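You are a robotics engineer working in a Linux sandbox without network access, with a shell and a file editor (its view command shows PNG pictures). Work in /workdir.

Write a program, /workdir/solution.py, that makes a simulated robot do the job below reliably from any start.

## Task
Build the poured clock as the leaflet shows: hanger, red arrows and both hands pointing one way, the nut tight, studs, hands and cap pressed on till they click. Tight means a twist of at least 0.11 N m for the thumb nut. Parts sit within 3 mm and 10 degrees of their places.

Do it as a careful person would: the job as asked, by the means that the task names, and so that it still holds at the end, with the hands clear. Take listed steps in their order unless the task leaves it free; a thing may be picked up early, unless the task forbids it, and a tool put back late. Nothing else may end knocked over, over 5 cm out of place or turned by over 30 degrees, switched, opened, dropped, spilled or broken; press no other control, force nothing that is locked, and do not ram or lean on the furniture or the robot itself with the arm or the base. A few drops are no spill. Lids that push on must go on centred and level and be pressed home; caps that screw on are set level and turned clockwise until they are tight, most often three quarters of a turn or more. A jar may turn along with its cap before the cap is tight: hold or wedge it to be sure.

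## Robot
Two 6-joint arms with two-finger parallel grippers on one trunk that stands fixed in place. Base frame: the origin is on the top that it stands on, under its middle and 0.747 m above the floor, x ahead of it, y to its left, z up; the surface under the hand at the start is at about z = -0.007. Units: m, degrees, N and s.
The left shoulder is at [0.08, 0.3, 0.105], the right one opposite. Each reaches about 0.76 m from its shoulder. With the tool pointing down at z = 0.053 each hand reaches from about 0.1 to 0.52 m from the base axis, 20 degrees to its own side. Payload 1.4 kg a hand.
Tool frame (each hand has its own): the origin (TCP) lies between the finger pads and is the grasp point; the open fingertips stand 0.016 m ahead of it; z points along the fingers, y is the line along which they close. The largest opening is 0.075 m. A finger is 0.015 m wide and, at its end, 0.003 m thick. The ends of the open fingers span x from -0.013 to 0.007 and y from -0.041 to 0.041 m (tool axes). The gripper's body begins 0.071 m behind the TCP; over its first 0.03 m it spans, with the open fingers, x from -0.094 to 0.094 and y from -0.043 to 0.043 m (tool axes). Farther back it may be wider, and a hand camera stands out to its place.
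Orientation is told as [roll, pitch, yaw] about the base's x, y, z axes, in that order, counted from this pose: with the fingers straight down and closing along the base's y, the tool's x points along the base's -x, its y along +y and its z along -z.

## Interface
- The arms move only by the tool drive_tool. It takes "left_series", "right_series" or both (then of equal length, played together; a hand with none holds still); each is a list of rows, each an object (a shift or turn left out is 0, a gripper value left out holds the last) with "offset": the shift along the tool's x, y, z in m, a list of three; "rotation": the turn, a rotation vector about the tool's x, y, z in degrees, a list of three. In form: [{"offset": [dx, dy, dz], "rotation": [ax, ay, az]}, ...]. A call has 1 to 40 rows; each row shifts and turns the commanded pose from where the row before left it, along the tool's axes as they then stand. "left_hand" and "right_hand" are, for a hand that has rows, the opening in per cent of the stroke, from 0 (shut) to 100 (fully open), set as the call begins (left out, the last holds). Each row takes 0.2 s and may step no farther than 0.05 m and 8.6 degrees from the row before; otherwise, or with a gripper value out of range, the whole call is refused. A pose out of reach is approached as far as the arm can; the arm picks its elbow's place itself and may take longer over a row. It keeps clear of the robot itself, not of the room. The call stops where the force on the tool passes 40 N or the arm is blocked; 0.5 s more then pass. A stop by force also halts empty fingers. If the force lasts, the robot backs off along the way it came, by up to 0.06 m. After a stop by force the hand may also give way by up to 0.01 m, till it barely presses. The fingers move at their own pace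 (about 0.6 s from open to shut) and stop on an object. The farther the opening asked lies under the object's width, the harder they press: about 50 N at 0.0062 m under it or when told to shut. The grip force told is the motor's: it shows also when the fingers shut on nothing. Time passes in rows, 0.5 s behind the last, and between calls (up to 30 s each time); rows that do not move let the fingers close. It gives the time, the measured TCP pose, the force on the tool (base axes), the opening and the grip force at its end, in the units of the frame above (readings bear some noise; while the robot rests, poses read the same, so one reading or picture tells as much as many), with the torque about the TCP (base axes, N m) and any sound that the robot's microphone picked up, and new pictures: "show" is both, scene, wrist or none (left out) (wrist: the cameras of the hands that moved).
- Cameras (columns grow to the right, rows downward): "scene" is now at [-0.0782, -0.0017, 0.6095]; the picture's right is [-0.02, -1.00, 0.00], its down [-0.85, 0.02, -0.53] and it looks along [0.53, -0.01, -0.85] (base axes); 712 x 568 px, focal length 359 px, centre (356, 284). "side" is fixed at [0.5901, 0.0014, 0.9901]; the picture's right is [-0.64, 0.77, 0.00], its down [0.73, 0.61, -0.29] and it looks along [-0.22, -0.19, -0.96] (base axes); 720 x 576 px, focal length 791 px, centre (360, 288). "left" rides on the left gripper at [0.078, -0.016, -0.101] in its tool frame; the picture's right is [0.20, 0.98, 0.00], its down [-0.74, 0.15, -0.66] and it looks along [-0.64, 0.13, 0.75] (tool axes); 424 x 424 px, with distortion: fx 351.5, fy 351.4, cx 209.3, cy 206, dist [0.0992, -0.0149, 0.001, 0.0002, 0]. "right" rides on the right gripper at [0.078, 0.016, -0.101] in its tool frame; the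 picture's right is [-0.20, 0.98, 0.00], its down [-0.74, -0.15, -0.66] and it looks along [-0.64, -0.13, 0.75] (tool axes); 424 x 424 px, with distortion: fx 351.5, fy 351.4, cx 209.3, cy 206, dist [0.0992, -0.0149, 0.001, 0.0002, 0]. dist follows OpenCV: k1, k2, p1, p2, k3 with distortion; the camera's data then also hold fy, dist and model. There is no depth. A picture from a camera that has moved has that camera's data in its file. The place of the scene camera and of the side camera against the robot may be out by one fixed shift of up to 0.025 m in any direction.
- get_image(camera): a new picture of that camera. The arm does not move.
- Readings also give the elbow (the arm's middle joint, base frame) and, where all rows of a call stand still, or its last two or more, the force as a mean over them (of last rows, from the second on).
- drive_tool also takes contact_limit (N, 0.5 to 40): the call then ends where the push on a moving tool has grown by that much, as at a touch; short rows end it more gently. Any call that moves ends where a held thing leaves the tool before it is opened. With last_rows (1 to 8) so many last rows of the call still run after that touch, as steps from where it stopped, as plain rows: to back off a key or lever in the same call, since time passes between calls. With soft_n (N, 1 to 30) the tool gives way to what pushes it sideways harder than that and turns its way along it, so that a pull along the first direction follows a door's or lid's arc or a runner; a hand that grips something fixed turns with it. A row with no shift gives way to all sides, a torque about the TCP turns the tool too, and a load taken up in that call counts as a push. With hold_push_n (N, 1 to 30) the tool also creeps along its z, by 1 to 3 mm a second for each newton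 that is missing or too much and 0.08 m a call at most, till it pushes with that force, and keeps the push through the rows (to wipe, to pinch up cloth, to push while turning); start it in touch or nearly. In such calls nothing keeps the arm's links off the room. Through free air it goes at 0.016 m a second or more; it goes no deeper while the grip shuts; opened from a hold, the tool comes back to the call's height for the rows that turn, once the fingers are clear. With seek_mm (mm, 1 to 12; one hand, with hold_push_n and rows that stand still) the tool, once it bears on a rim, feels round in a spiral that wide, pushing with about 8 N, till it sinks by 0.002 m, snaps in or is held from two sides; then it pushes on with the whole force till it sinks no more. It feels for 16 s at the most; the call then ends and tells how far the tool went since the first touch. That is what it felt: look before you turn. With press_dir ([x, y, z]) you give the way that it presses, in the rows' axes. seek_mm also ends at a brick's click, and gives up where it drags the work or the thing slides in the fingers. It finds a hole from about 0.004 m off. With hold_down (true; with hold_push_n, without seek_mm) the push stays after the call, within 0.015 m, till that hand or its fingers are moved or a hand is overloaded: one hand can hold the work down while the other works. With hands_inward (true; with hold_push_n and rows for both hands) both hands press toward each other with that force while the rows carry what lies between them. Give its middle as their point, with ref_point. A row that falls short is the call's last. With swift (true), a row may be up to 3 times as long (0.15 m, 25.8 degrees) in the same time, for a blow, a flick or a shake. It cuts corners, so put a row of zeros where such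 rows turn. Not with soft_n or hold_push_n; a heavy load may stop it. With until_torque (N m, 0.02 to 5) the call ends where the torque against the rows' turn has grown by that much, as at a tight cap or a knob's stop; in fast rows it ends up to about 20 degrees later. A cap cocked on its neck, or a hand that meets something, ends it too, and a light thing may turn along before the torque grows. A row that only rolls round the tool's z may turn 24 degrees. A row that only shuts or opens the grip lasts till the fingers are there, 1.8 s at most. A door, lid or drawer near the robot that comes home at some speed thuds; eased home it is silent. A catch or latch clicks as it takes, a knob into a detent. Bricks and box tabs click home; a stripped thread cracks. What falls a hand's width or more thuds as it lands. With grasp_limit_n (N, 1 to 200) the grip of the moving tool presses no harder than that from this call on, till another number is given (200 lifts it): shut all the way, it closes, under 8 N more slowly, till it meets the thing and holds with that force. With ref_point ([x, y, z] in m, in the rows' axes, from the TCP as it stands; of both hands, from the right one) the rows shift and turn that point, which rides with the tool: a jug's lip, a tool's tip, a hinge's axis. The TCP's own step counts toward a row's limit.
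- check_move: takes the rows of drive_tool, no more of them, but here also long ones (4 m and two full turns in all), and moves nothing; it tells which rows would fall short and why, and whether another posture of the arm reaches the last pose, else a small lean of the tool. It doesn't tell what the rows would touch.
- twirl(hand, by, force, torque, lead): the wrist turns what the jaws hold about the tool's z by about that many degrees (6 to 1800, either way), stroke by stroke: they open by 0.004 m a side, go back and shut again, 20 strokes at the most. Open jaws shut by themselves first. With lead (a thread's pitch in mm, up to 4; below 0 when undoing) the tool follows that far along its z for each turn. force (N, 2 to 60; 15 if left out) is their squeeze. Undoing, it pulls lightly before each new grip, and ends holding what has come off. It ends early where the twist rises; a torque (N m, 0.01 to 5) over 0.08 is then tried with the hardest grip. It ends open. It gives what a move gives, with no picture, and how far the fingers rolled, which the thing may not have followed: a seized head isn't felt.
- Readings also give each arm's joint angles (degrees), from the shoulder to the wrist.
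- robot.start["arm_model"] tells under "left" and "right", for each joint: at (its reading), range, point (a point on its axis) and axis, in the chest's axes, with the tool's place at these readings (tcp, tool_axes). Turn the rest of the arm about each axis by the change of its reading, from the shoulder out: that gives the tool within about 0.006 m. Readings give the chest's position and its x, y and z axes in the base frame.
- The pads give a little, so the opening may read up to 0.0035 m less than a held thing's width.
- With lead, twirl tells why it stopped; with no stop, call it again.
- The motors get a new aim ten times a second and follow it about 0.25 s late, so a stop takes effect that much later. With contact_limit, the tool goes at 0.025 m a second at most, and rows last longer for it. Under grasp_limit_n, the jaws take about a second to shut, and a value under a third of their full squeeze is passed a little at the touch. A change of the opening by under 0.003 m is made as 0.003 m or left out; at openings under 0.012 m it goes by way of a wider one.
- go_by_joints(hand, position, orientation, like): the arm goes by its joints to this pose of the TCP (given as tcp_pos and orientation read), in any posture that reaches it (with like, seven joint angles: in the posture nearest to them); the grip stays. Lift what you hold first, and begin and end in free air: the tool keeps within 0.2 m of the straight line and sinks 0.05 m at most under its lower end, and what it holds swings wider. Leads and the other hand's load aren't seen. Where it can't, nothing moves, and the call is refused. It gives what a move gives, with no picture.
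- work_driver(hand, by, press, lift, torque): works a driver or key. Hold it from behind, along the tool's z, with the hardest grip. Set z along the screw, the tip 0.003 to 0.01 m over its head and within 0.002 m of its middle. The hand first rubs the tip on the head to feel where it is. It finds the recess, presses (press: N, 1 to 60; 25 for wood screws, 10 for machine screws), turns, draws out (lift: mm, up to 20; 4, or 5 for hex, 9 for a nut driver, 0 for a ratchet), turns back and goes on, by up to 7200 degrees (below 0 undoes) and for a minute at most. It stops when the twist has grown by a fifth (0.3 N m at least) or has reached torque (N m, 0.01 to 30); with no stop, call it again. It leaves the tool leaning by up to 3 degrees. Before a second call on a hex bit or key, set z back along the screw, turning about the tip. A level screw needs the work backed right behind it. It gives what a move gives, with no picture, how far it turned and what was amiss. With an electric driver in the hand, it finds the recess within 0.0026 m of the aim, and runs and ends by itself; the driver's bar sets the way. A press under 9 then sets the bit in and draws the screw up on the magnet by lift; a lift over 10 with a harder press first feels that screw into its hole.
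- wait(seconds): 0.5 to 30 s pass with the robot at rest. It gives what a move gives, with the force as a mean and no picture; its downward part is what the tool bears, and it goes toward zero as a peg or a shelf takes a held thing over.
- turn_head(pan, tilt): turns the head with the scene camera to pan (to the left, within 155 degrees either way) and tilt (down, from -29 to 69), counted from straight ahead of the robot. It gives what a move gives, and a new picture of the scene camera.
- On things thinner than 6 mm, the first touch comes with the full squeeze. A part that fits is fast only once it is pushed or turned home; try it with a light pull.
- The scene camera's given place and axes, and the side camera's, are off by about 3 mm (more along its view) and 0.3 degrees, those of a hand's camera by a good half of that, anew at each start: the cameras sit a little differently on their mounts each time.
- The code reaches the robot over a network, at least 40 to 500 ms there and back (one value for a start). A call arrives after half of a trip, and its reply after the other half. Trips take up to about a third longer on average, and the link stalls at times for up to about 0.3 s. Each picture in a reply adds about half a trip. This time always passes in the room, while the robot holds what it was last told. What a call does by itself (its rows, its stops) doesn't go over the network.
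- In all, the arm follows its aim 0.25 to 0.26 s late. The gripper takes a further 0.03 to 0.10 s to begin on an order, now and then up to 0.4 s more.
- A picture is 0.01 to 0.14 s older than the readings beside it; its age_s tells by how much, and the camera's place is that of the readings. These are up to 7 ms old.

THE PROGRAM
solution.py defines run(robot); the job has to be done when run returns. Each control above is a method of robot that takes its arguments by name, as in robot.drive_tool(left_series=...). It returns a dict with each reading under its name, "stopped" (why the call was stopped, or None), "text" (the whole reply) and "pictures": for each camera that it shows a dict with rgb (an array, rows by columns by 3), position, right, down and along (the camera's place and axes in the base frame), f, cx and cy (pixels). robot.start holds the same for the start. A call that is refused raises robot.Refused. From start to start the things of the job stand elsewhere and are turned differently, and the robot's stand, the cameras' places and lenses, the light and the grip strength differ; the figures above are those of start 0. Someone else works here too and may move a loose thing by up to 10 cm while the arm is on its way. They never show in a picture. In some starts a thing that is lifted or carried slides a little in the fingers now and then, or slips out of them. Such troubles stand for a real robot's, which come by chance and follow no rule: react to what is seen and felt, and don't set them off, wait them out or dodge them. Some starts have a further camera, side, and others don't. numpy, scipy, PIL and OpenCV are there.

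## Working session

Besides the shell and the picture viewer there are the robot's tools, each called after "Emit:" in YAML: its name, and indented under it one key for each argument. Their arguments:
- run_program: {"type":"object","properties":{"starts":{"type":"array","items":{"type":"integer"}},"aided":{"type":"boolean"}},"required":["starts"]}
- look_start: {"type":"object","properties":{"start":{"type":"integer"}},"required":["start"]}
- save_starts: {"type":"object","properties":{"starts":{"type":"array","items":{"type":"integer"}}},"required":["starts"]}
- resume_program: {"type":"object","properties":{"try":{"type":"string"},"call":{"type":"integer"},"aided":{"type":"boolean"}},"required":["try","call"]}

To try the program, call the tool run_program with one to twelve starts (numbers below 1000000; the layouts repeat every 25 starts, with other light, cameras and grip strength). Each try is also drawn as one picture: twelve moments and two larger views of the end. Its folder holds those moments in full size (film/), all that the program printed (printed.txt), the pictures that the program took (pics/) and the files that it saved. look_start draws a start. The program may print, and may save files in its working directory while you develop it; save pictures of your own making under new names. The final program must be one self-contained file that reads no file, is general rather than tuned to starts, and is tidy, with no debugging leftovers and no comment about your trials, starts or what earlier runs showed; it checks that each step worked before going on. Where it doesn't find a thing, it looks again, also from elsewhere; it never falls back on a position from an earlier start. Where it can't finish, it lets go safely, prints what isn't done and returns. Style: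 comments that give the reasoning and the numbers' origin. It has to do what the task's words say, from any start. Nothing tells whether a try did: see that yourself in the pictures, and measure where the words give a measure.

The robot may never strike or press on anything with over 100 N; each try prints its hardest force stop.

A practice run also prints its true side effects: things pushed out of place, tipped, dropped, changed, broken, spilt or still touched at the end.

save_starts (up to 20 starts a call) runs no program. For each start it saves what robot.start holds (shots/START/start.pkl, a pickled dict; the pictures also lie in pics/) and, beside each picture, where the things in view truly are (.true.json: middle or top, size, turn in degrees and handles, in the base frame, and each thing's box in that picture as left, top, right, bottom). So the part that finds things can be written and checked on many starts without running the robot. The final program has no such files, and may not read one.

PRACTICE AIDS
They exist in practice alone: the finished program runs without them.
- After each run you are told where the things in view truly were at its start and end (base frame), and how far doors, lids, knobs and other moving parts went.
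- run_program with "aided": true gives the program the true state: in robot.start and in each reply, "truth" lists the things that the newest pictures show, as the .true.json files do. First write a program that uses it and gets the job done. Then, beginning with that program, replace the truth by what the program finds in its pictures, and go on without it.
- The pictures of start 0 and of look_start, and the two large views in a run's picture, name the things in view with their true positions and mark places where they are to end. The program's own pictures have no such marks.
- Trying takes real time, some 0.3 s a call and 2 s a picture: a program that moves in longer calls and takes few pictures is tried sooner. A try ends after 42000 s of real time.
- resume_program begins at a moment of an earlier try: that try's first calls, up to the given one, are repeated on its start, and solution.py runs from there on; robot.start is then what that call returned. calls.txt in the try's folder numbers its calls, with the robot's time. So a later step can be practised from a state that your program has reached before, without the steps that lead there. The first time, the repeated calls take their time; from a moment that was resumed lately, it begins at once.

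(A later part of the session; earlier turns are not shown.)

View /workdir/v/a.png

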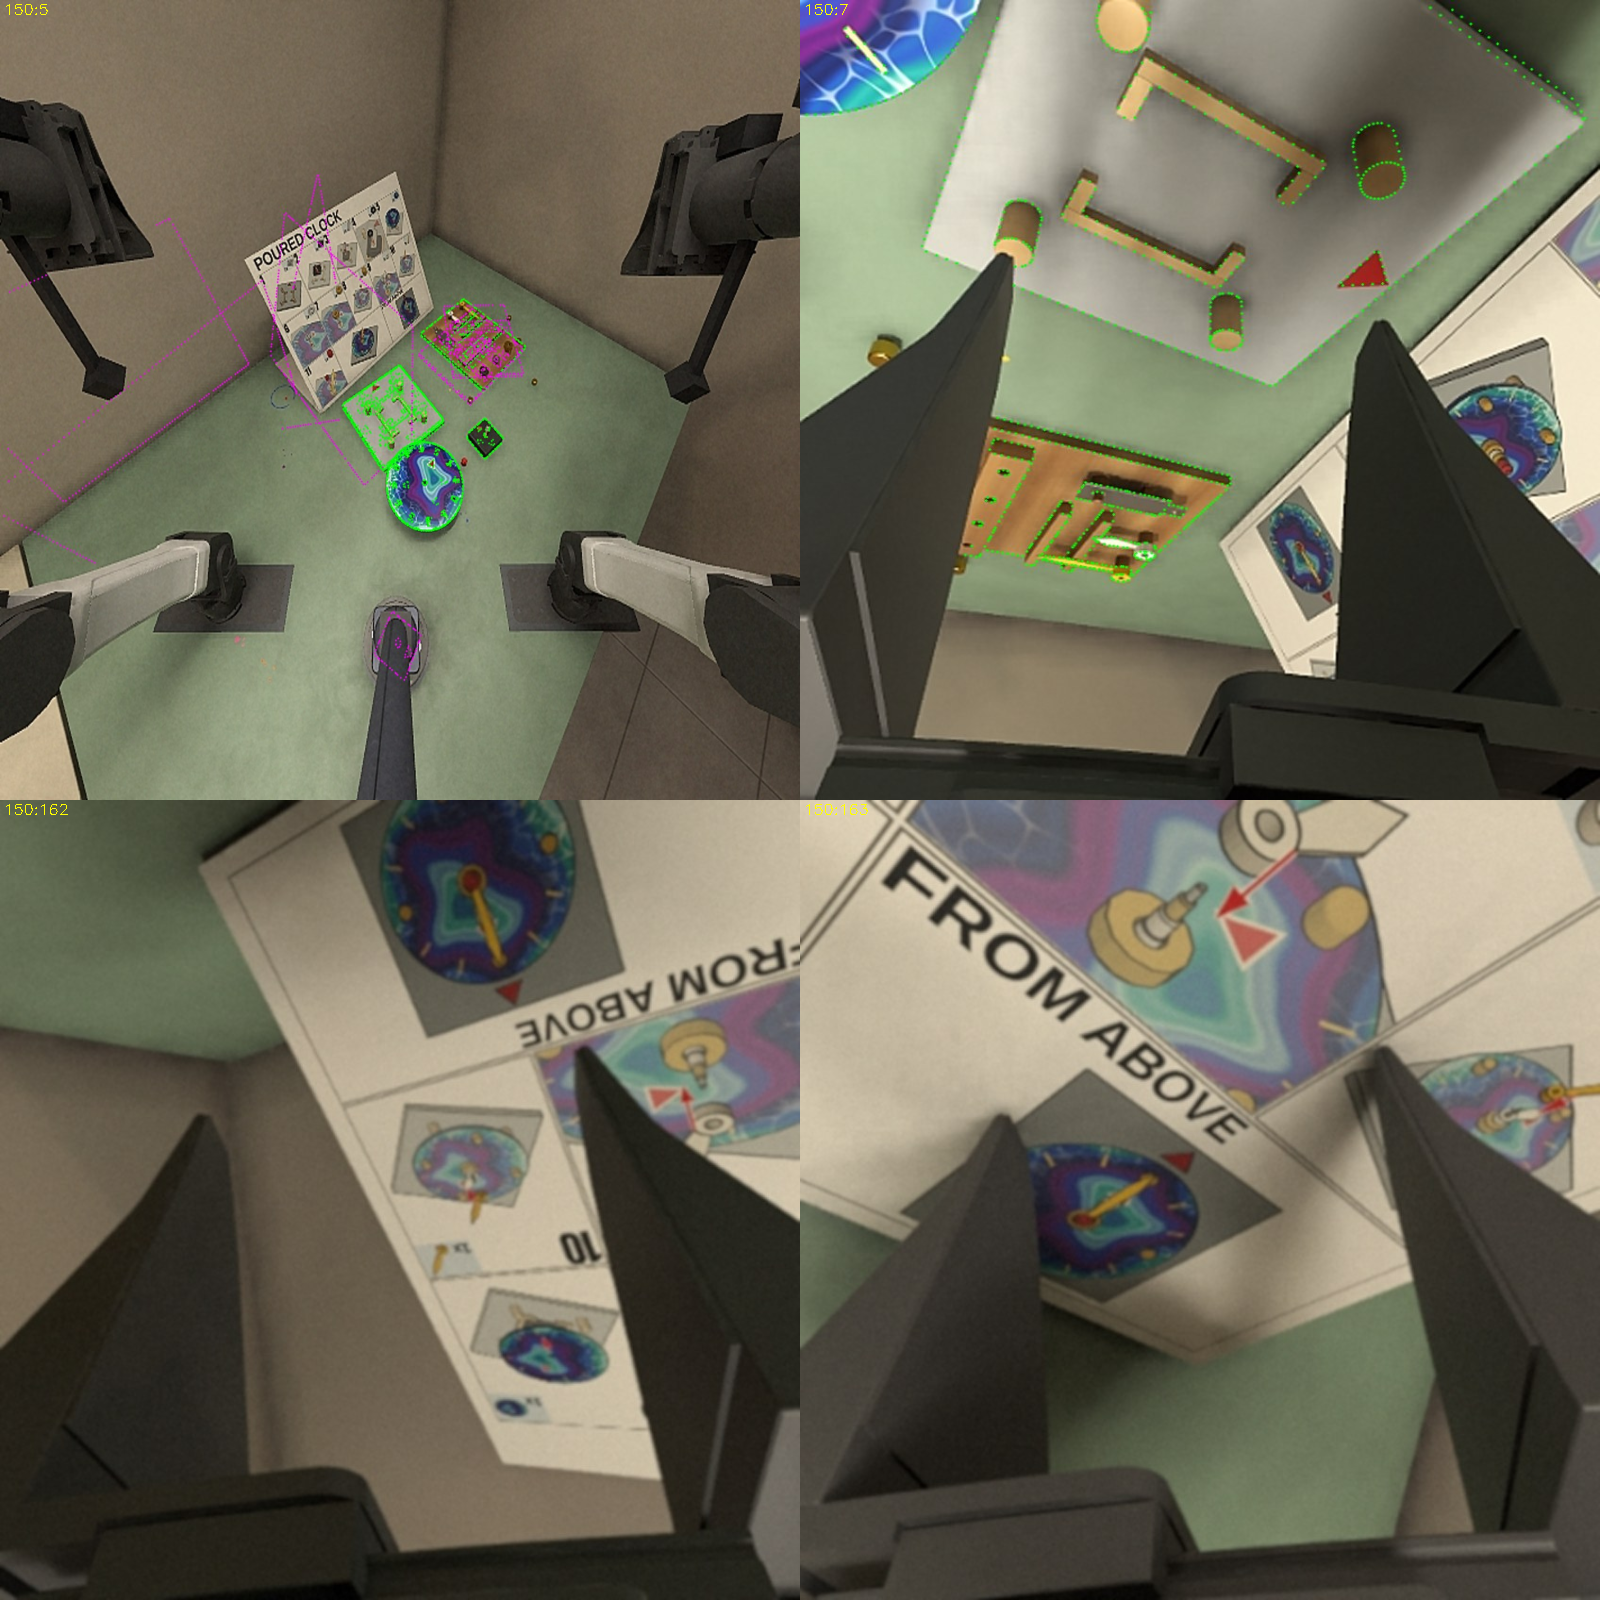

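```bash
cd /workdir/src; sed -n 1,226p g_motion.py | grep -v "#dev"; grep -n -A22 "def leaflet_shape" b_shapes.py
```

```text
# ------------------------------------------------------------------ moving about

BLOCKED = 100                           # the crowding of a pose that touches something
# The leaflet is seen only from afar, and the shaft could slip between the arm's test points.
EXTRA_ROOM = {"leaflet": 6, "movement": (0, 8, 8)}


class Relief:
    """Height maps of the obstacles, grown by three margins: the least for the fingers, the
    least for the rest of the arm, and a comfortable one."""

    MARGINS = (1.2, 6, 16)
    ORIGIN, CELL, SIZE = np.array([-350, -950]), 2.0, np.array([700, 950])

    def __init__(self, floor):
        self.heights = np.stack([np.full(self.SIZE, floor + margin, np.float32)
                                 for margin in (0.2, 4, 12)])

    def add(self, shape, pose, extra=0.0):
        for planes, corners in shape.solids:
            cells = (apply(pose, corners)[:, :2] - self.ORIGIN) / self.CELL
            planes = np.float32(planes @ inv(pose))
            slope = np.where(abs(planes[:, 2]) < 1e-5, 1e-5, planes[:, 2])
            for heights, margin in zip(self.heights, np.add(self.MARGINS, extra)):
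                pad = margin / self.CELL + 2
                low = np.clip(cells.min(0) - pad, 0, self.SIZE).astype(int)
                high = np.clip(cells.max(0) + pad, 0, self.SIZE).astype(int)
                xs, ys = (np.float32(np.arange(low[k], high[k]) * self.CELL + self.ORIGIN[k])
                          for k in (X, Y))
                level = (float(margin) - planes[:, 3] - xs[:, None, None] * planes[:, 0]
                         - ys[:, None] * planes[:, 1]) / slope
                top, bottom = level[..., slope > 0].min(2), level[..., slope < 0].max(2)
                window = heights[low[0]:high[0], low[1]:high[1]]
                np.maximum(window, top, out=window, where=top > bottom)

    def height(self, points, margin):
        cells = np.clip(np.nan_to_num(points[..., :2] - self.ORIGIN) / self.CELL + 0.5,
                        0, self.SIZE - 1).astype(int)
        return self.heights[margin, cells[..., 0], cells[..., 1]]

    def touches(self, points, margin):
        return (points[..., 2] < self.height(points, margin)).any(-1)

    def crowding(self, arm, tools, opening, load=None):
        """For tool poses: 0 with room to spare, under 8 with little, or BLOCKED."""
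        base = arm.base
        joints = joints_for(arm.side, inv(base) @ tools)
        fingers = finger_points(opening)
        fingers = apply(tools, fingers if load is None else np.r_[fingers, load])
        body = apply(tools, body_points(arm.side, opening))
        rest = np.concatenate([body, apply(base, arm_points(arm.side, joints))], -2)
        # The robot may refuse to fold its gripper nearer than 62 mm to its upper arm's axis.
        near = apply(inv(base @ link_poses(arm.side, np.nan_to_num(joints))[1]),
                     np.concatenate([body, fingers[..., ::12, :]], -2))
        near[..., Z] -= np.clip(near[..., Z], 0, 264)
        near = norm(near, axis=-1).min(-1)
        folded = (near < 62) | (joints[..., 2] + joints[..., 3] > 208 * DEG)
        return np.where(self.touches(fingers, 0) | self.touches(rest, 1) | (near < 42), BLOCKED,
                        self.touches(fingers, 1) + 0.4 * self.touches(fingers, 2)
                        + self.touches(rest, 2) + 5 * folded)


def leaning(yaw, lean):
    """Tool axes with the fingers leaning from straight down toward the direction yaw. With a
    lean above 0 the camera is on the low side."""
    return turn(Z, yaw) @ turn(Y, -np.asarray(lean)) @ DOWN


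def raised(pose, height):
    return shift(z=height) @ pose


class Mover(World):
    """Brings the arms from place to place without touching anything."""

    def __init__(self, robot):
        super().__init__(robot)
        self.walls = Relief(-np.inf)
        self.last = None                # the newest picture of a hand camera

    def robot_shape(self, resting=None):
        """The head's pole, both arms' feet and their plates, and an arm resting over its foot."""
        parts = [(circle(96, corners=12), 60), (box(-110, 30, -30, 30), 700)]
        for arm in self.arms:
            y = arm.axis[Y]
            parts += [(box(20, 100, y - 110, y + 110), 20), (circle(96, *arm.axis, 12), 140)]
            if arm is resting:
                parts += [(circle(120, 45, y, 8), 700), (circle(136, *arm.axis, 16), 200)]
        shape = Shape(99)
        for outline, top in parts:
            shape.solid(np.r_[at_height(outline, -20), at_height(outline, top)])
        return shape

    def relief(self, arm=None, without=()):
        relief = Relief(self.table.pose[2, 3])
        for thing, pose in self.placed().items():
            if thing not in without and thing.rests_on(self.table):
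                relief.add(thing.shape, pose, EXTRA_ROOM.get(thing.name, 0))
        if arm:
            relief.add(self.robot_shape(self.arms[arm.side > 0]), np.eye(4))
            np.maximum(relief.heights, self.walls.heights, out=relief.heights)
        return relief

    def note_top(self, pictures):
        """Outlines the green top. It stands in a corner, with walls behind the leaflet and to
        its right."""
        points = [apply(thing.pose, thing.shape.corners) for thing in self.placed()]
        for picture in pictures:
            green = cv2.morphologyEx(np.uint8(picture.layers[0][..., TABLE] > 0.6) & picture.clear,
                                     cv2.MORPH_OPEN, np.ones((7, 7)))
            _, labels, stats, _ = cv2.connectedComponentsWithStats(green)
            green = (green > 0) & (stats[labels, cv2.CC_STAT_AREA] > 1500)
            points.append(picture.on_level(np.argwhere(green)[::3, ::-1], self.table.pose[2, 3]))
        points = np.concatenate(points)[:, :2]
        self.sides = sides = ConvexHull(points[norm(points, axis=1) < 1500]).equations
        xs, ys = (np.arange(Relief.SIZE[k]) * Relief.CELL + Relief.ORIGIN[k] for k in (X, Y))
        leaflet = self.kit["leaflet"]
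        corner = leaflet.pose[:2, :2].sum(1) if leaflet.parent else np.array([1, -0.5])
        room = np.full(Relief.SIZE, np.inf)
        for nx, ny, offset in sides[sides[:, :2] @ corner > -0.5]:
            room = np.minimum(room, -nx * xs[:, None] - ny * ys - offset)
        room[(abs(xs[:, None] - 110) < 220) & (abs(abs(ys) - ARM_Y) < 70)] = 99    # the parked arms
        self.walls.heights = np.float32([np.where(room < margin, 2000, -np.inf)
                                         for margin in (12, 15, 35)])

    def route(self, arm, goal, opening):
        """Joint postures to the goal by a low arch that has room, and whether that is clear."""
        relief, load, offers = self.relief(arm), arm.load, []
        for arch, wrist in itertools.product((0, 0.12, 0.25, 0.45, 0.7, 1), (0, 1)):
            share = arch * np.array([0, 1, 1, wrist, wrist, 0])
            knots = [arm.aim, *(end + share * (PARKED - end) for end in (arm.aim, goal)), goal]
            way = np.concatenate([np.linspace(a, b, 80) for a, b in zip(knots, knots[1:])])
            tools = arm.tool_at(way)
            # Rows may be 50 mm and 8.6 degrees long; count the way in a little less than that.
            swing = Rotation.from_matrix(np.swapaxes(tools[:-1, :3, :3], 1, 2) @ tools[1:, :3, :3])
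            steps = norm(np.diff(tools[:, :3, 3], axis=0), axis=1)
            rows = np.r_[0, np.cumsum(np.maximum(steps / 36, swing.magnitude() / (7 * DEG)) + 1e-9)]
            crowding = relief.crowding(arm, tools[1::2], opening, load) @ np.diff(rows)[::2]
            offers.append((crowding, way, rows))
        offers.sort(key=lambda offer: offer[0] + 0.025 * offer[2][-1])

        def is_clear(offer):
            crowding, way, rows = offer
            samples = np.searchsorted(rows, np.linspace(min(0.5, rows[-1]), rows[-1], 30))
            return crowding < 1.2 * BLOCKED and arm.allows(way[samples])

        crowding, way, rows = (clear := next(filter(is_clear, offers), None)) or offers[0]
        steps = np.linspace(0, rows[-1], int(rows[-1]) + 2)[1:]
        return np.transpose([np.interp(steps, rows, angles) for angles in way.T]), bool(clear)

    @staticmethod
    def is_parked(arm):
        return abs(arm.aim - PARKED).max() < 2 * DEG

    def park(self, arm):
        if not self.is_parked(arm):
            arm.drive(self.route(arm, PARKED, arm.opening)[0])

    def make_way_for(self, arm):
        """Only one arm is out over the table at a time."""
        self.park(self.arms[arm.side > 0])

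    def travel(self, arm, tool, opening=None):
        self.make_way_for(arm)
        goal = arm.joints_at(tool)
        if joint_room(goal) < -DEG:
            raise Trouble(f"a pose is out of the {arm.name} arm's reach")
        for _ in range(2):
            way, clear = self.route(arm, goal, opening or arm.opening)
            if clear:
                arm.trim = np.zeros(6)
                arm.drive([*way, goal, goal], opening)
                return arm.resync()
            self.park(arm)
        raise NoWay(f"there is no clear way for the {arm.name} arm")

    def look(self, arm):
        self.last = self.picture(arm)
        return self.observe(self.last)

    def viewpoint(self, arm, point, distance, slant, roll, across):
        """Cost and pose of the tool that shows the point above the gap between the fingers,
        seen at about that slant from straight above, with the wrist rolled about so far, and
        with the line of sight square to the direction across."""
        sight = (arm.camera.local @ [0, -0.25 * distance, 0.97 * distance, 1])[:3]
        yaws, leans = grid(np.arange(0, 360, 10), np.arange(-25, 56, 8)).T * DEG
        # At the end of its reach, the hand looks down steeply only when it is rolled over.
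        tools = leaning(yaws, leans) @ turn(Z, np.c_[[0, -112, 112]] * DEG)
        tools = shift(*point) @ tools.reshape(-1, 4, 4) @ shift(*-sight)
        joints = arm.joints_at(tools)
        fine = joint_room(joints) > 4 * DEG
        if not fine.any():
            return np.inf, None
        tools, joints = tools[fine], joints[fine]
        # The arm may not be calibrated yet, so it must also be clear 20 mm lower down.
        relief = self.relief(arm)
        crowding = relief.crowding(arm, raised(tools, -20), STROKE, arm.load)
        sights = ((tools @ arm.camera.local)[:, :3, 3] - point) / distance
        if distance < 260:
            # A small thing should be seen down to its foot. From under 170 mm the fingers allow
            # only flat views; if those are barred, one from farther off is better.
            rays = point + sights[:, None] * np.c_[12:120:3] - [0, 0, 6]
            barred = (rays[..., Z] < relief.height(rays, 0)).any(1)
            crowding += barred * (BLOCKED if distance < 170 else 5)
        cost = (np.where(crowding >= BLOCKED, np.inf, 0.3 * crowding) + 0.5 * abs(joints[:, 4])
                + 2 * abs(np.arccos(sights[:, Z].clip(-1, 1)) - slant * DEG)
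                + 0.5 * abs(joints[:, 5] - roll * DEG) + 6 * (sights @ across) ** 2
                + np.interp(joints[:, 2] / DEG, (22, 32), (0.5, 0))
                + np.interp(joint_room(joints) / DEG, (4, 9), (0.5, 0)))
        return cost.min(), tools[cost.argmin()]

    def view(self, point, distance, slant=35, roll=0.0, arms=None, across=(0, 0, 0)):
        """Looks at a point with the hand camera that gets there best. Gives what it saw."""
        self.last = None
        for farther in (0, 30, 70, 150, 260) if distance < 350 else (0, -50, -100, -160):
            offers = [(*self.viewpoint(arm, point, distance + farther, slant, roll, across), arm)
                      for arm in arms or self.arms]
            # An arm that is out already is sooner there; one that holds a part sees less.
            cost, tool, arm = min(offers, key=lambda offer: offer[0] + 2 * bool(offer[2].held)
                                  + 0.4 * self.is_parked(offer[2]))
            if cost < np.inf:
                with contextlib.suppress(NoWay):
                    self.travel(arm, tool, None if arm.held else STROKE)
                    return self.look(arm)
        return set()
196:def leaflet_shape():
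197-    """An A3 sheet that leans back on its foot; the origin is under its front edge."""
198-    foot, top = box(-210, 210, 0, 136), box(-210, 210, 134, 136)
199-    shape = Shape(6).loft([(foot, 0, False), (top, 265, False)])
200-    shape.solid(np.r_[at_height(box(-210, 210, 0, 195), 0), at_height(foot, 3)])
201-    for part in (0.07, 0.36, 0.65, 0.94):
202-        y, z = [134 * part - 1], 265 * part
203-        shape.colour(PAPER, grid(np.linspace(-195, 195, 7), y), z, 0.25)
204-        shape.colour(PAPER, grid((-232, 232), y), z, -0.08)
205-    shape.colour(PAPER, grid((-150, 0, 150), [145]), 287, -0.2)
206-    return shape.colour(TABLE, grid(np.linspace(-195, 195, 7), [-14]), 0, 0.4)
207-
208-
209-def finger_outline(opening):
210-    """Lines of both fingers that their camera sees against the background, in tool axes."""
211-    lines = ([(6, 0, 13.8), (-3.2, 0, 13.8)],
212-             [(-4.23, 0, 13.8), (-20.4, 0.29, -4), (-36.4, 1.4, -22), (-51.55, 2.5, -38)],
213-             [(7, 2.92, 13), (7.1, 7.52, -13.2), (7.2, 20.7, -45)],
214-             [(7, 0.4, 13.8), (7, 2.2, 13.8)])
215-    shape = Shape(1.5)
216-    for side, line in itertools.product((-1, 1), lines):
217-        points = np.add(line, [0, opening / 2, 0]) * [1, side, 1]
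218-        for start, end in zip(points, points[1:]):
```

```bash
cd /workdir/src; wc -l *.py; cat f_world.py
```

```text
   142 a_base.py
   261 b_shapes.py
   111 c_belief.py
   303 d_vision.py
   294 e_arm.py
   220 f_world.py
   226 g_motion.py
   265 h_search.py
   340 i_planning.py
   433 j_handling.py
   170 k_job.py
  2765 total
# ------------------------------------------------------------------ the table and what is on it

class World:
    """Keeps track of the things by the cameras."""

    def __init__(self, robot):
        self.robot = robot
        self.belief = belief = Belief()
        self.random = np.random.default_rng(0)
        self.arms = [Arm(robot, belief, name) for name in ("left", "right")]
        self.table = Frame(belief, None, shift(z=-5), doubt(z=4))
        # The head camera is out by one shift of up to 25 mm, and sits loosely on its mount.
        self.head = Frame(belief, Frame(belief, None, np.eye(4), doubt(10, 10)), np.eye(4),
                          doubt(2, 4, 0.25, 0.25))
        self.things = []
        self.reference = {}             # the table's colour in each camera's pictures
        self.sought = None              # a thing that may have been pushed or dropped
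        self.sides = None               # the equations of the green top's edges

    def new(self, name):
        self.things.append(Thing(self.belief, name, SHAPES[name]))
        return self.things[-1]

    def placed(self):
        return {thing: thing.pose for thing in self.things
                if thing.rests_on(self.table) or isinstance(thing.parent, Arm)}

    def on_top(self, points):
        """Which points are over the green top, give or take the head camera's shift. What lies
        on the next top is someone else's, so no arm is sent there."""
        return (np.asarray(points)[..., :2] @ self.sides[:, :2].T + self.sides[:, 2]).max(-1) < 30

    def picture(self, arm=None, data=None):
        """A picture of an arm's camera or of the head's, with the robot masked out."""
        name = arm.name if arm else "scene"
        data = data or self.robot.get_image(camera=name)["pictures"][name]
        seen = self.reference.setdefault(name, [])
        if (colour := table_colour(data["rgb"])) is not None:
            seen.append(colour)
        reference = np.median(seen, 0) if seen else np.array([-0.08, -0.18, 4.8])
        if arm:
            picture = Picture(data, arm.camera, reference)
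            picture.clear[345:] = 0             # the gripper's body fills these rows
            hulls = apply(inv(arm.camera.within(arm)), finger_hulls(arm.opening, 1))
        else:
            head = copy.copy(self.head)         # shares the unknowns, keeps this picture's pose
            head.local = shift(*np.multiply(data["position"], 1000))
            head.local[:3, :3] = Rotation.from_matrix(np.transpose(
                [data["right"], data["down"], data["along"]])).as_matrix()
            picture = Picture(data, head, reference)
            hulls = [apply(inv(head.pose), hull) for each in self.arms
                     for hull in self.arm_hulls(each)]
        for hull in hulls:
            picture.fill(picture.clear, hull, 0)
        return picture

    @staticmethod
    def arm_hulls(arm):
        links = arm.base @ link_poses(arm.side, arm.true_joints)
        half = max(43, arm.opening / 2 + 28)
        boxes = [(0, (-35, 50), (-40, 40), (-90, 30)), (1, (-30, 30), (-35, 35), (0, 295)),
                 (2, (-85, -30), (-30, 30), (-10, 260)), (3, (-100, 35), (-38, 38), (-30, 105)),
                 (6, (-75, -13), (-31, 31), (-195, -85)), (6, (-90, 7), (-half, half), (-88, -50))]
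        return [apply(links[k], np.array(list(itertools.product(*spans)))) for k, *spans in boxes]

    def fit(self, picture, thing, span=99):
        """Fits one thing near where it is believed to be. Gives how well it fits, or 0 if it
        is not seen there; the belief changes only with a good fit."""
        belief = self.belief
        mean, cov, blockers = belief.mean, belief.cov, self.placed()
        outline = Outline(picture, thing, blockers)
        if (count := len(outline.edges)) < 16:
            return 0
        riders = (Outline(picture, other, blockers) for other in blockers if other.rests_on(thing))
        change = rough_fit(outline, riders, self.random, span)
        if np.any(change):
            belief.mean = mean + change
            outline = Outline(picture, thing, self.placed())
        merit = 0
        if len(outline.edges) >= 16:
            share = fine_fit(outline, mean) * min(1, 1.15 * len(outline.edges) / count)
            colour = outline.colour_share()
            # Clutter puts an edge under a third of the points by chance, and under more of few.
            needed = 0.65 + 1.3 / np.sqrt(len(outline.edges))
            held = isinstance(thing.parent, Arm)        # then it is there, whatever is behind it
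            mirrors = thing.name in ("hanger", "steel washer")     # these take on any colour
            merit = share + 0.3 * min(max(colour, 0.5) if held or mirrors else colour, 0.6)
            merit *= merit > needed - 0.05 * held
            log_fit(picture, outline, share, colour, merit, mean, cov)  #dev
        if not merit:
            belief.mean, belief.cov = mean, cov
        return merit

    def give_leeway(self, thing):
        """Allows for a thing having been nudged, or having slid in the fingers, unnoticed."""
        yaw = 0 if thing.name in ROUND else 6
        if isinstance(thing.parent, Arm):       # it pivots between the pads, and slides up or down
            pads = thing.parent.pose @ shift(z=12)
            thing.loosen([0.5, 0.2, 0.5, 2 * DEG, 6 * DEG, 2 * DEG], pads)
            thing.loosen(doubt(0, 2 * (thing.name != "dial"), 0, yaw * thing.name.endswith("hand")),
                         upright(thing.pose))
        elif thing is self.sought:              # it may lie tipped over an edge
            thing.loosen(doubt(5, 3, 6, 2 * yaw), upright(thing.pose))
        elif thing.parent is self.table or thing.name in KNOBS and thing.parent.name == "board":
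            thing.loosen(doubt(3, 1.5 * (thing.name in KNOBS), 0, yaw / 2, thing.local))
        elif thing.name == "dial":              # it takes the movement along, hidden under it
            thing.parent.loosen(doubt(0.4))
            thing.loosen(doubt(0.1, 0, 0, yaw))
        else:                                   # the holder's brackets keep the movement's turn
            thing.loosen(doubt(0.4, 0, 0, yaw * (thing.name != "movement")))

    def track(self, picture, thing, edges, biggest):
        """Fits a thing where it is believed to be. Unless that fits well, it is also tried
        within its leeway, and left there if that fits clearly better. Gives the merit."""
        belief = self.belief
        before = belief.mean, belief.cov
        merit = self.fit(picture, thing)
        edge_on = thing.name == "dial" and thing.parent is picture.camera.parent
        if merit < 1 and edges > 30 and not edge_on:
            first, (belief.mean, belief.cov) = (belief.mean, belief.cov), before
            self.give_leeway(thing)
            if biggest and edges > 100 and isinstance(arm := picture.camera.parent, Arm):
                belief.fade(arm.play, 1, 2.5 * PLAY)    # it may be the arm, in a posture new to it
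            least = 0 if isinstance(thing.parent, Arm) else 0.8 + 1.3 / np.sqrt(edges)
            if (second := self.fit(picture, thing)) > max(merit + 0.1, least):
                DEV.line += "*"  #dev
                return second
            belief.mean, belief.cov = first
        return merit

    def observe(self, picture, names=SHAPES.keys() - {"leaflet"}):
        """Fits the things in the picture, the biggest first. Gives those it saw."""
        log_picture(self, picture)  #dev
        blockers, merits = self.placed(), {}
        sizes = {thing: len(Outline(picture, thing, blockers).edges)
                 for thing in blockers if thing.name in names}
        for thing in sorted(sizes, key=sizes.get, reverse=True):
            # A thing has not moved if something much bigger on it was just seen in its place.
            pinned = any(merit >= 1 and other.rests_on(thing) and sizes[other] > 1.5 * sizes[thing]
                         for other, merit in merits.items())
            if sizes[thing] >= 16:
                merits[thing] = (self.fit(picture, thing) if pinned
                                 else self.track(picture, thing, sizes[thing], not merits))
        return {thing for thing in merits if merits[thing]}

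    def spots_of(self, thing):
        """The colour spots of a thing and, with less weight, of what lies on it."""
        return np.concatenate([
            np.c_[apply(part.within(thing), part.shape.spots[:, :3]),
                  part.shape.spots[:, 3:] * [1, 1 if part is thing else 0.25]]
            for part in self.things if part is thing or part.rests_on(thing)])

    def guesses(self, picture, thing, z):
        """Upright poses at the height z whose colours suit the picture, the best first."""
        spots = self.spots_of(thing)
        size = norm(thing.shape.corners[:, :2], axis=1).max()
        view = inv(picture.camera.pose)
        scale = picture.focal[0] / (picture.camera.pose[2, 3] - z) / 1.3      # pixels a mm
        stride = int(np.clip(size * scale / 5, 2, 16))
        blur = 1 if stride < 3 else 2 if stride < 8 else 4
        places = picture.on_level(grid(*(np.arange(4, n - 4, stride) for n in picture.size)), z)
        if not self.on_top(places).any():
            return []
        places = twist(np.pad(places[self.on_top(places)], [(0, 0), (0, 3)]))
        turns = turn(Z, np.arange(0, 360, 5) * DEG)
        merit = np.max([picture.colour_match(view @ places @ each, spots, blur)
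                        for each in turns[::9]], 0)
        poses = places[np.argsort(-merit)[:60]] @ turns[:, None]
        for step in (0.12, 0.05, 0.02, 0):          # each turn finds its own best place
            merit = picture.colour_match(view @ poses, spots, blur if step > 0.03 else 1)
            best = poses[np.arange(len(turns)), merit.argmax(1)]
            nudges = grid(range(-2, 3), range(-2, 3)) * step * min(size, 100)
            poses = twist(np.pad(nudges, [(0, 0), (0, 4)])) @ best[:, None]
        merit = merit.max(1)
        peaks = np.flatnonzero(merit >= np.max([np.roll(merit, k) for k in range(-4, 5)], 0))
        return [best[k] for k in peaks[np.argsort(-merit[peaks])][:4] if merit[k] > 0.25]

    def try_poses(self, picture, thing, choices, favours=0.0):
        """Keeps the (parent, local pose, doubt) that fits the picture best, if any does.
        Gives the merit of each, 0 where it does not fit."""
        before = thing.parent, thing.local, self.belief.mean, self.belief.cov
        merits, result = np.zeros(len(choices)), before
        for k, (choice, favour) in enumerate(zip(choices, merits + favours)):
            self.belief.mean, self.belief.cov = before[2:]
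            thing.put(*choice)
            if merit := self.fit(picture, thing, 5):
                merit += favour + (picture.cover(thing) / 100 if thing.name in KNOBS else 1.6 *
                                   picture.colour_match(thing.within(picture.camera),
                                                        self.spots_of(thing), 0))
                DEV.line += f"={merit:.2f}"  #dev
            if merit > merits.max():
                result = *choice[:2], self.belief.mean, self.belief.cov
            merits[k] = merit
        thing.parent, thing.local, self.belief.mean, self.belief.cov = result
        return merits

    def find(self, picture, thing):
        """Looks all over the picture for a thing that stands on the table or on the puck."""
        log_picture(self, picture)  #dev
        floor = self.table.pose
        z = floor[2, 3] + (35.2 if thing.name == "dial" else 0)
        sigmas = doubt(40, 2, 1, 15) if thing.name == "leaflet" else doubt(40, 0.1, 0.1, 15)
        choices = [(self.table, inv(floor) @ pose, sigmas)
                   for pose in self.guesses(picture, thing, z)]
        return (self.try_poses(picture, thing, choices) > 0).any()

    def read_arrow(self, picture, thing):
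        """Outlines repeat as a thing turns; a close picture of its red arrow settles its turn."""
        if thing.name not in ("dial", "movement"):
            return True
        arrow = thing.shape.spots[thing.shape.spots[:, 3] == RED]
        angles = np.arange(0, 360, 3 if thing.name == "dial" else 90) * DEG
        merit = picture.colour_match(thing.within(picture.camera) @ turn(Z, angles), arrow, 1)
        if merit.max() < 0.4 * arrow[:, 4].sum():
            return False
        if merit[0] < 0.8 * merit.max():
            thing.hand_over(thing.parent, turn(Z, angles[merit.argmax()]))
            thing.loosen(doubt(0.5, 0, 0, 3))
            return bool(self.fit(picture, thing))
        return True
```

```bash
cd /workdir/src; cat h_search.py; grep -n "def leaflet_shape" -A32 b_shapes.py
```

```text
# ------------------------------------------------------------------ finding the kit

BIG = ("holder", "board", "dial", "movement")       # the head camera can make these out
PANS = (0, 40, -40)                                 # together these views take in the table


class Finder(Mover):
    def __init__(self, robot):
        super().__init__(robot)
        self.kit = {name: self.new(name) for name in SHAPES if name != "stud"}
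        self.studs = [self.new("stud") for _ in range(4)]
        for name, (x, y, angle) in ON_BOARD.items():
            self.kit[name].put(self.kit["board"], shift(x, y, 18) @ turn(Z, angle),
                               doubt(0.6, 0.15, 0.3, 1))
        self.specks = []                # where small parts may be: odds against, name, point
        self.tried = []                 # and the places that have been looked at
        self.failed = []                # arms and tool poses with which taking the part went wrong
        self.done = []                  # the parts that are in their places
        self.pulled = False             # the board has been pulled nearer
        self.unsure = False             # something went wrong, so things may have moved

    def calibrate_camera(self, arm):
        """The fingers' outline tells how the camera sits on the gripper."""
        picture = self.picture(arm)
        fingers = Thing(self.belief, "fingers", finger_outline(arm.opening))
        fingers.put(arm, np.eye(4), doubt(0.05, 0.05))
        log_picture(self, picture)  #dev
        picture.clear[:] = 1
        return self.fit(picture, fingers)

    def head_picture(self, pan, tilt=52):
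        self.head.loosen(doubt(0, 0, 0.05, 0.03))
        return self.picture(None, self.robot.turn_head(pan=pan, tilt=tilt)["pictures"]["scene"])

    def look(self, arm):
        """A hand's camera sees the dial that it holds edge on, so the head looks too."""
        seen = set()
        if arm.held is self.kit["dial"]:
            x, y, _ = arm.held.middle
            pan, tilt = np.arctan2([y, 570], [x + 80, np.hypot(x + 80, y)]) / DEG
            picture = self.head_picture(5 * round(pan / 5), min(5 * round(tilt / 5), 65))
            seen = self.observe(picture, BIG[:3])
        return seen | super().look(arm)

    def survey(self):
        """Finds everything. Both hands look at the big things, which calibrates the arms."""
        for arm in self.arms:
            self.calibrate_camera(arm)
            arm.drive(self.route(arm, PARKED, STROKE)[0], 24)
            self.calibrate_camera(arm)
        pictures = [self.head_picture(pan) for pan in PANS]
        self.note_top(pictures)
        big, sure = [self.kit[name] for name in BIG], set()
        for picture, thing in itertools.product(pictures, big + [self.kit["leaflet"]]):
            if not thing.parent:
                self.find(picture, thing)
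        self.note_top(pictures)         # the leaflet tells where the walls are
        for arm, (thing, roll) in itertools.product(self.arms, zip(big, (0, 50, -50, 0))):
            if thing.parent and (norm(thing.pose[:2, 3] - arm.axis) < 620 or thing is big[0]):
                seen = self.view(thing.pose[:3, 3], 270, roll=roll, arms=[arm])
                sure |= {other for other in big if self.is_shown(other, seen)}
        for thing in big:
            if thing not in sure:
                self.locate(thing)
        self.note_top(pictures)         # the head camera's shift is known by now
        self.note_puck()
        for picture, knob in itertools.product(pictures, (self.studs[0], self.kit["cap"])):
            self.note_specks(picture, knob)
        log("specks", [(round(a, 1), b, c.round()) for a, b, c in self.specks])  #dev
        for knob in self.studs + [self.kit["cap"]]:
            with contextlib.suppress(Trouble):      # it is looked for again when it is needed
                self.locate(knob)
        log_truth(*big)  #dev

    def note_puck(self):
        """The dial lies on a puck, which it hides."""
        self.kit["puck"].put(self.kit["dial"], shift(z=-35), doubt(2))
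        self.kit["puck"].hand_over(self.table)

    def is_shown(self, thing, seen):
        """Whether the things just seen bear out where this one is. A begun clock speaks for
        the holder, which it hides and of which the leaflet has drawings."""
        if thing.name == "holder" and self.done:
            return any(other.name in BIG and other.rests_on(thing) for other in seen)
        return thing in seen and self.read_arrow(self.last, thing)

    def confirm(self, thing, arm=None):
        """Whether a close view, first from where that arm is, shows the thing in its place.
        The last two are from its sides, since the shaft can hide an arrow or a blade."""
        if arm and self.is_shown(thing, self.look(arm)):
            return True
        distance, sides = 270 if thing.name in BIG else 175, thing.pose[:3, :2].T
        return any(self.is_shown(thing, self.view(thing.middle, distance, slant, across=across))
                   for slant, across in zip((35, 55, 20, 40), [*np.zeros((2, 3)), *sides]))

    def lookouts(self, near):
        """Pictures from ever farther afield: round a point, by the head, all over the table."""
        views = [(near, distance, 30) for distance in (230, 400) if near is not None] + [None]
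        views += [(thing.middle * (1 + 60 / norm(thing.middle)), 250, 20)    # hidden from the head
                  for thing in self.placed() if thing.name in BIG and thing.root is thing]
        for reach, angles in ((150, (-90, -45, 0, 45, 90)), (480, (-45, 0, 45, 90))):
            for arm, angle in itertools.product(self.arms, angles):
                spot = arm.axis + reach * turn(Z, arm.side * angle * DEG)[:2, X]
                views.append(([*spot, 0], 400, 30, 0, [arm]))
        for view in views:
            if view is None:
                for arm in self.arms:
                    self.park(arm)
                yield from map(self.head_picture, PANS)
            elif self.on_top(view[0]):
                self.view(*view)
                if self.last:
                    yield self.last

    def locate(self, thing):
        """Makes sure of where a thing is: someone may have moved it, or it may have fallen."""
        if thing.root is not thing:
            self.locate(thing.root)
        may_topple = thing.name in KNOBS and thing.root is not self.kit["holder"]
        self.sought = thing
        in_place, self.sought = thing.parent and not may_topple and self.confirm(thing), None
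        if in_place:
            return
        near, thing.parent = thing.middle if thing.parent else None, None
        if near is not None:
            self.specks, self.tried = [(0, thing.name, near)] * may_topple, []
        if self.try_specks(thing):
            return
        for picture in self.lookouts(near):
            if thing.name not in BIG:
                self.note_specks(picture, thing)
                if self.try_specks(thing):
                    return
            elif self.find(picture, thing) and self.confirm(thing):
                if thing.name == "dial":
                    self.note_puck()
                log_truth(thing)  #dev
                return
            thing.parent = None
        raise Trouble(f"the {thing.name} is nowhere to be seen")

    def find_specks(self, picture, thing):
        """Patches of a small part's colour and size that nothing known accounts for: the odds
        against each, and its place."""
        relief, view, placed = self.relief(), inv(picture.camera.pose), self.placed()
        colour, known, dial = thing.shape.spots[0, 3], [], self.kit["dial"]
        for other, pose in placed.items():
            spots = other.shape.spots
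            known.append(apply(pose, spots[(spots[:, 3] == colour) & (spots[:, 4] > 0), :3]))
        known = picture.project(apply(view, np.concatenate(known)))
        robot = self.robot_shape()
        for hull in self.arm_hulls(self.arms[0])[:3] + self.arm_hulls(self.arms[1])[:3]:
            robot.solid(hull)
        blockers = [(robot, np.eye(4))] + [(other.shape, pose) for other, pose in placed.items()
                                           if other.name == "leaflet"]
        for pixel, area in zip(*picture.patches(thing)):
            ray = picture.on_level(np.tile(pixel, (23, 1)), self.table.pose[Z, 3] + np.c_[52:6:-2])
            # It may lie on anything that the ray passes closely over, or on the table behind.
            ground = relief.height(ray, 0)
            likely = np.diff(ray[:, Z] - 9.1 < ground, prepend=0) > 0
            likely[-1] = ground[-1] < self.table.pose[Z, 3] + 1
            for point in ray[likely]:
                scale = picture.focal[0] / apply(view, point[None])[0, Z]
                size = area / scale ** 2 / ConvexHull(thing.shape.corners[:, :2]).volume / 1.27
                # On the dial, the smallest patches are its pattern.
                if (0.08 < size < 3.5 and self.on_top(point)
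                        and (norm(known - pixel, axis=1) > 6 * scale + 3).all()
                        and not hidden(point[None], picture.camera.pose[:3, 3], blockers)
                        and (size > 0.35 or self.support(point, thing)[0] is not dial)):
                    yield abs(np.log(size)) + min((point - ray[-1])[Z] / 16, 1), point

    def note_specks(self, picture, thing):
        for odds, point in self.find_specks(picture, thing):
            odds += 1.5 * sum(norm(point - place) < 14 for place in self.tried)
            if odds < 3.3:
                self.specks.append((odds, thing.name, point))

    def speck_near(self, thing, point, within):
        """The place of a patch like the thing in the newest picture, if one is near the point."""
        specks = [(odds + norm(place - point) / 10, *place)
                  for odds, place in (self.find_specks(self.last, thing) if self.last else [])
                  if norm(place - point) < within and odds < 2]
        return specks and min(specks)[1:]

    def try_specks(self, thing):
        """Looks at the likeliest places. A drop of paint can pass for a knob from one side,
        and a knob on its side for an upright one, so a look from elsewhere decides."""
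        for _ in range(10):
            specks = [speck for speck in self.specks if speck[1] == thing.name]
            if not specks:
                break
            point = min(specks, key=lambda speck: speck[0])[2]
            self.specks = [speck for speck in self.specks
                           if speck[1] != thing.name or norm(speck[2] - point) > 14]
            self.tried.append(point)
            self.view(point, 170, 25)
            if place := self.speck_near(thing, point, 25):
                favours = self.identify(thing, np.array(place))
            elif self.last:             # someone may have moved it in the meantime
                self.note_specks(self.last, thing)
            if thing.parent:
                point, thing.parent = thing.middle, None
                for slant, roll in ((65, 60), (45, -60)):       # the first may show it in shadow
                    self.view(point, 140, slant, roll)
                    if self.last:
                        self.identify(thing, point, favours)
                    if thing.parent:
                        log_truth(thing)  #dev
                        return True
                    if not self.speck_near(thing, point, 8):
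                        break
        return False

    def tell_ends(self, knob):
        """Only from its side can one see which way round a knob lies."""
        point, axis, parent = knob.middle, knob.pose[:3, Z], knob.parent
        local, knob.parent = knob.within(parent), None
        self.view(point, 150, 25, across=axis)
        if self.last:
            self.identify(knob, point)
        if not knob.parent:
            knob.put(parent, local, doubt(1.5, 0.15, 0.3, 10, local))
        log_truth(knob)  #dev

    def identify(self, thing, point, favours=0.0):
        """Places the thing if the newest picture shows it in line with the point, lying in any
        way. Gives how much worse than the best each of the ways fits."""
        pixel = self.last.project(apply(inv(self.last.camera.pose), point[None]))
        (parent, z), choices = self.support(point, thing), []
        length = np.ptp(thing.shape.corners[:, Y])
        for lying in resting_poses(thing):
            middle = apply(lying, thing.shape.middle[None])[0]
            spot = self.last.on_level(pixel, z + middle[Z])[0, :2]
            place = upright(inv(parent.pose) @ shift(*spot, z))
            any_way = thing.name in ROUND and abs(lying[Z, Z]) > 0.5
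            sigmas = doubt(length / 7, 0.15, 0.3, 0 if any_way else 15, lying)
            choices += [(parent, place @ turn(Z, angle * DEG) @ shift(*-middle[:2]) @ lying, sigmas)
                        for angle in range(0, 360, 360 if any_way else 30)]
        for hole in HOLES if thing.name == "stud" and parent is self.kit["dial"] else []:
            if norm((parent.pose @ hole)[:2, 3] - point[:2]) < 9:
                cocked = shift(-2.4, 0, 4.3) @ turn(Y, 32 * DEG)        # with its pin in the hole
                choices += [(parent, hole @ way @ cocked, doubt(1, 1, 7))
                            for way in turn(Z, np.arange(0, 360, 45) * DEG)]
        favours = np.resize(favours, len(choices))
        if thing.name in KNOBS:
            # Seen end on, one that lies looks like one that stands, as most of them do.
            ups = [local[Z, Z] for _, local, _ in choices]
            favours += np.interp(ups, (-1, -0.9, 0.9, 1), (0.08, 0, 0, 0.12))
        merits = self.try_poses(self.last, thing, choices, favours)
        if merits.max() < (1.6 if thing.name in KNOBS else 1.05):
            thing.parent = None
        return np.maximum(merits - merits.max(), -0.3)

    def support(self, point, without):
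        """What a small thing at this place lies on, and the height of that."""
        best = self.table, self.table.pose[Z, 3]
        for thing, pose in self.placed().items():
            if thing.name in (*BIG, "puck") and thing is not without and thing.rests_on(self.table):
                for planes, corners in thing.shape.solids:
                    top = corners[:, Z].max()
                    inside = planes @ [*apply(inv(pose), point[None])[0, :2], top - 1, 1]
                    wide = np.ptp(corners[:, :2], axis=0).min() > 20
                    if wide and inside.max() < 0 and pose[Z, 3] + top > best[1]:
                        best = thing, pose[Z, 3] + top
        return best
196:def leaflet_shape():
197-    """An A3 sheet that leans back on its foot; the origin is under its front edge."""
198-    foot, top = box(-210, 210, 0, 136), box(-210, 210, 134, 136)
199-    shape = Shape(6).loft([(foot, 0, False), (top, 265, False)])
200-    shape.solid(np.r_[at_height(box(-210, 210, 0, 195), 0), at_height(foot, 3)])
201-    for part in (0.07, 0.36, 0.65, 0.94):
202-        y, z = [134 * part - 1], 265 * part
203-        shape.colour(PAPER, grid(np.linspace(-195, 195, 7), y), z, 0.25)
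204-        shape.colour(PAPER, grid((-232, 232), y), z, -0.08)
205-    shape.colour(PAPER, grid((-150, 0, 150), [145]), 287, -0.2)
206-    return shape.colour(TABLE, grid(np.linspace(-195, 195, 7), [-14]), 0, 0.4)
207-
208-
209-def finger_outline(opening):
210-    """Lines of both fingers that their camera sees against the background, in tool axes."""
211-    lines = ([(6, 0, 13.8), (-3.2, 0, 13.8)],
212-             [(-4.23, 0, 13.8), (-20.4, 0.29, -4), (-36.4, 1.4, -22), (-51.55, 2.5, -38)],
213-             [(7, 2.92, 13), (7.1, 7.52, -13.2), (7.2, 20.7, -45)],
214-             [(7, 0.4, 13.8), (7, 2.2, 13.8)])
215-    shape = Shape(1.5)
216-    for side, line in itertools.product((-1, 1), lines):
217-        points = np.add(line, [0, opening / 2, 0]) * [1, side, 1]
218-        for start, end in zip(points, points[1:]):
219-            shape.line(start, end, (1, 0, 0), (1, 0, 0))
220-    return shape
221-
222-
223-# The movement's shaft from the thread up to the pin: diameter and height of each step.
224-SHAFT = [(7.7, 33.5), (7.3, 39), (5.9, 45.4), (3.9, 52.2), (2.2, 57)]
225-# Where the parts lie on the parts board, 18 mm over its underside: x, y and turn.
226-ON_BOARD = {"hanger": (-60, 30, 0), "rubber washer": (-60, -85, 0),
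227-            "steel washer": (-10, -85, 0), "thumb nut": (40, -85, 0),
228-            "hour hand": (5, 88, np.pi), "minute hand": (55, 88, np.pi)}
```

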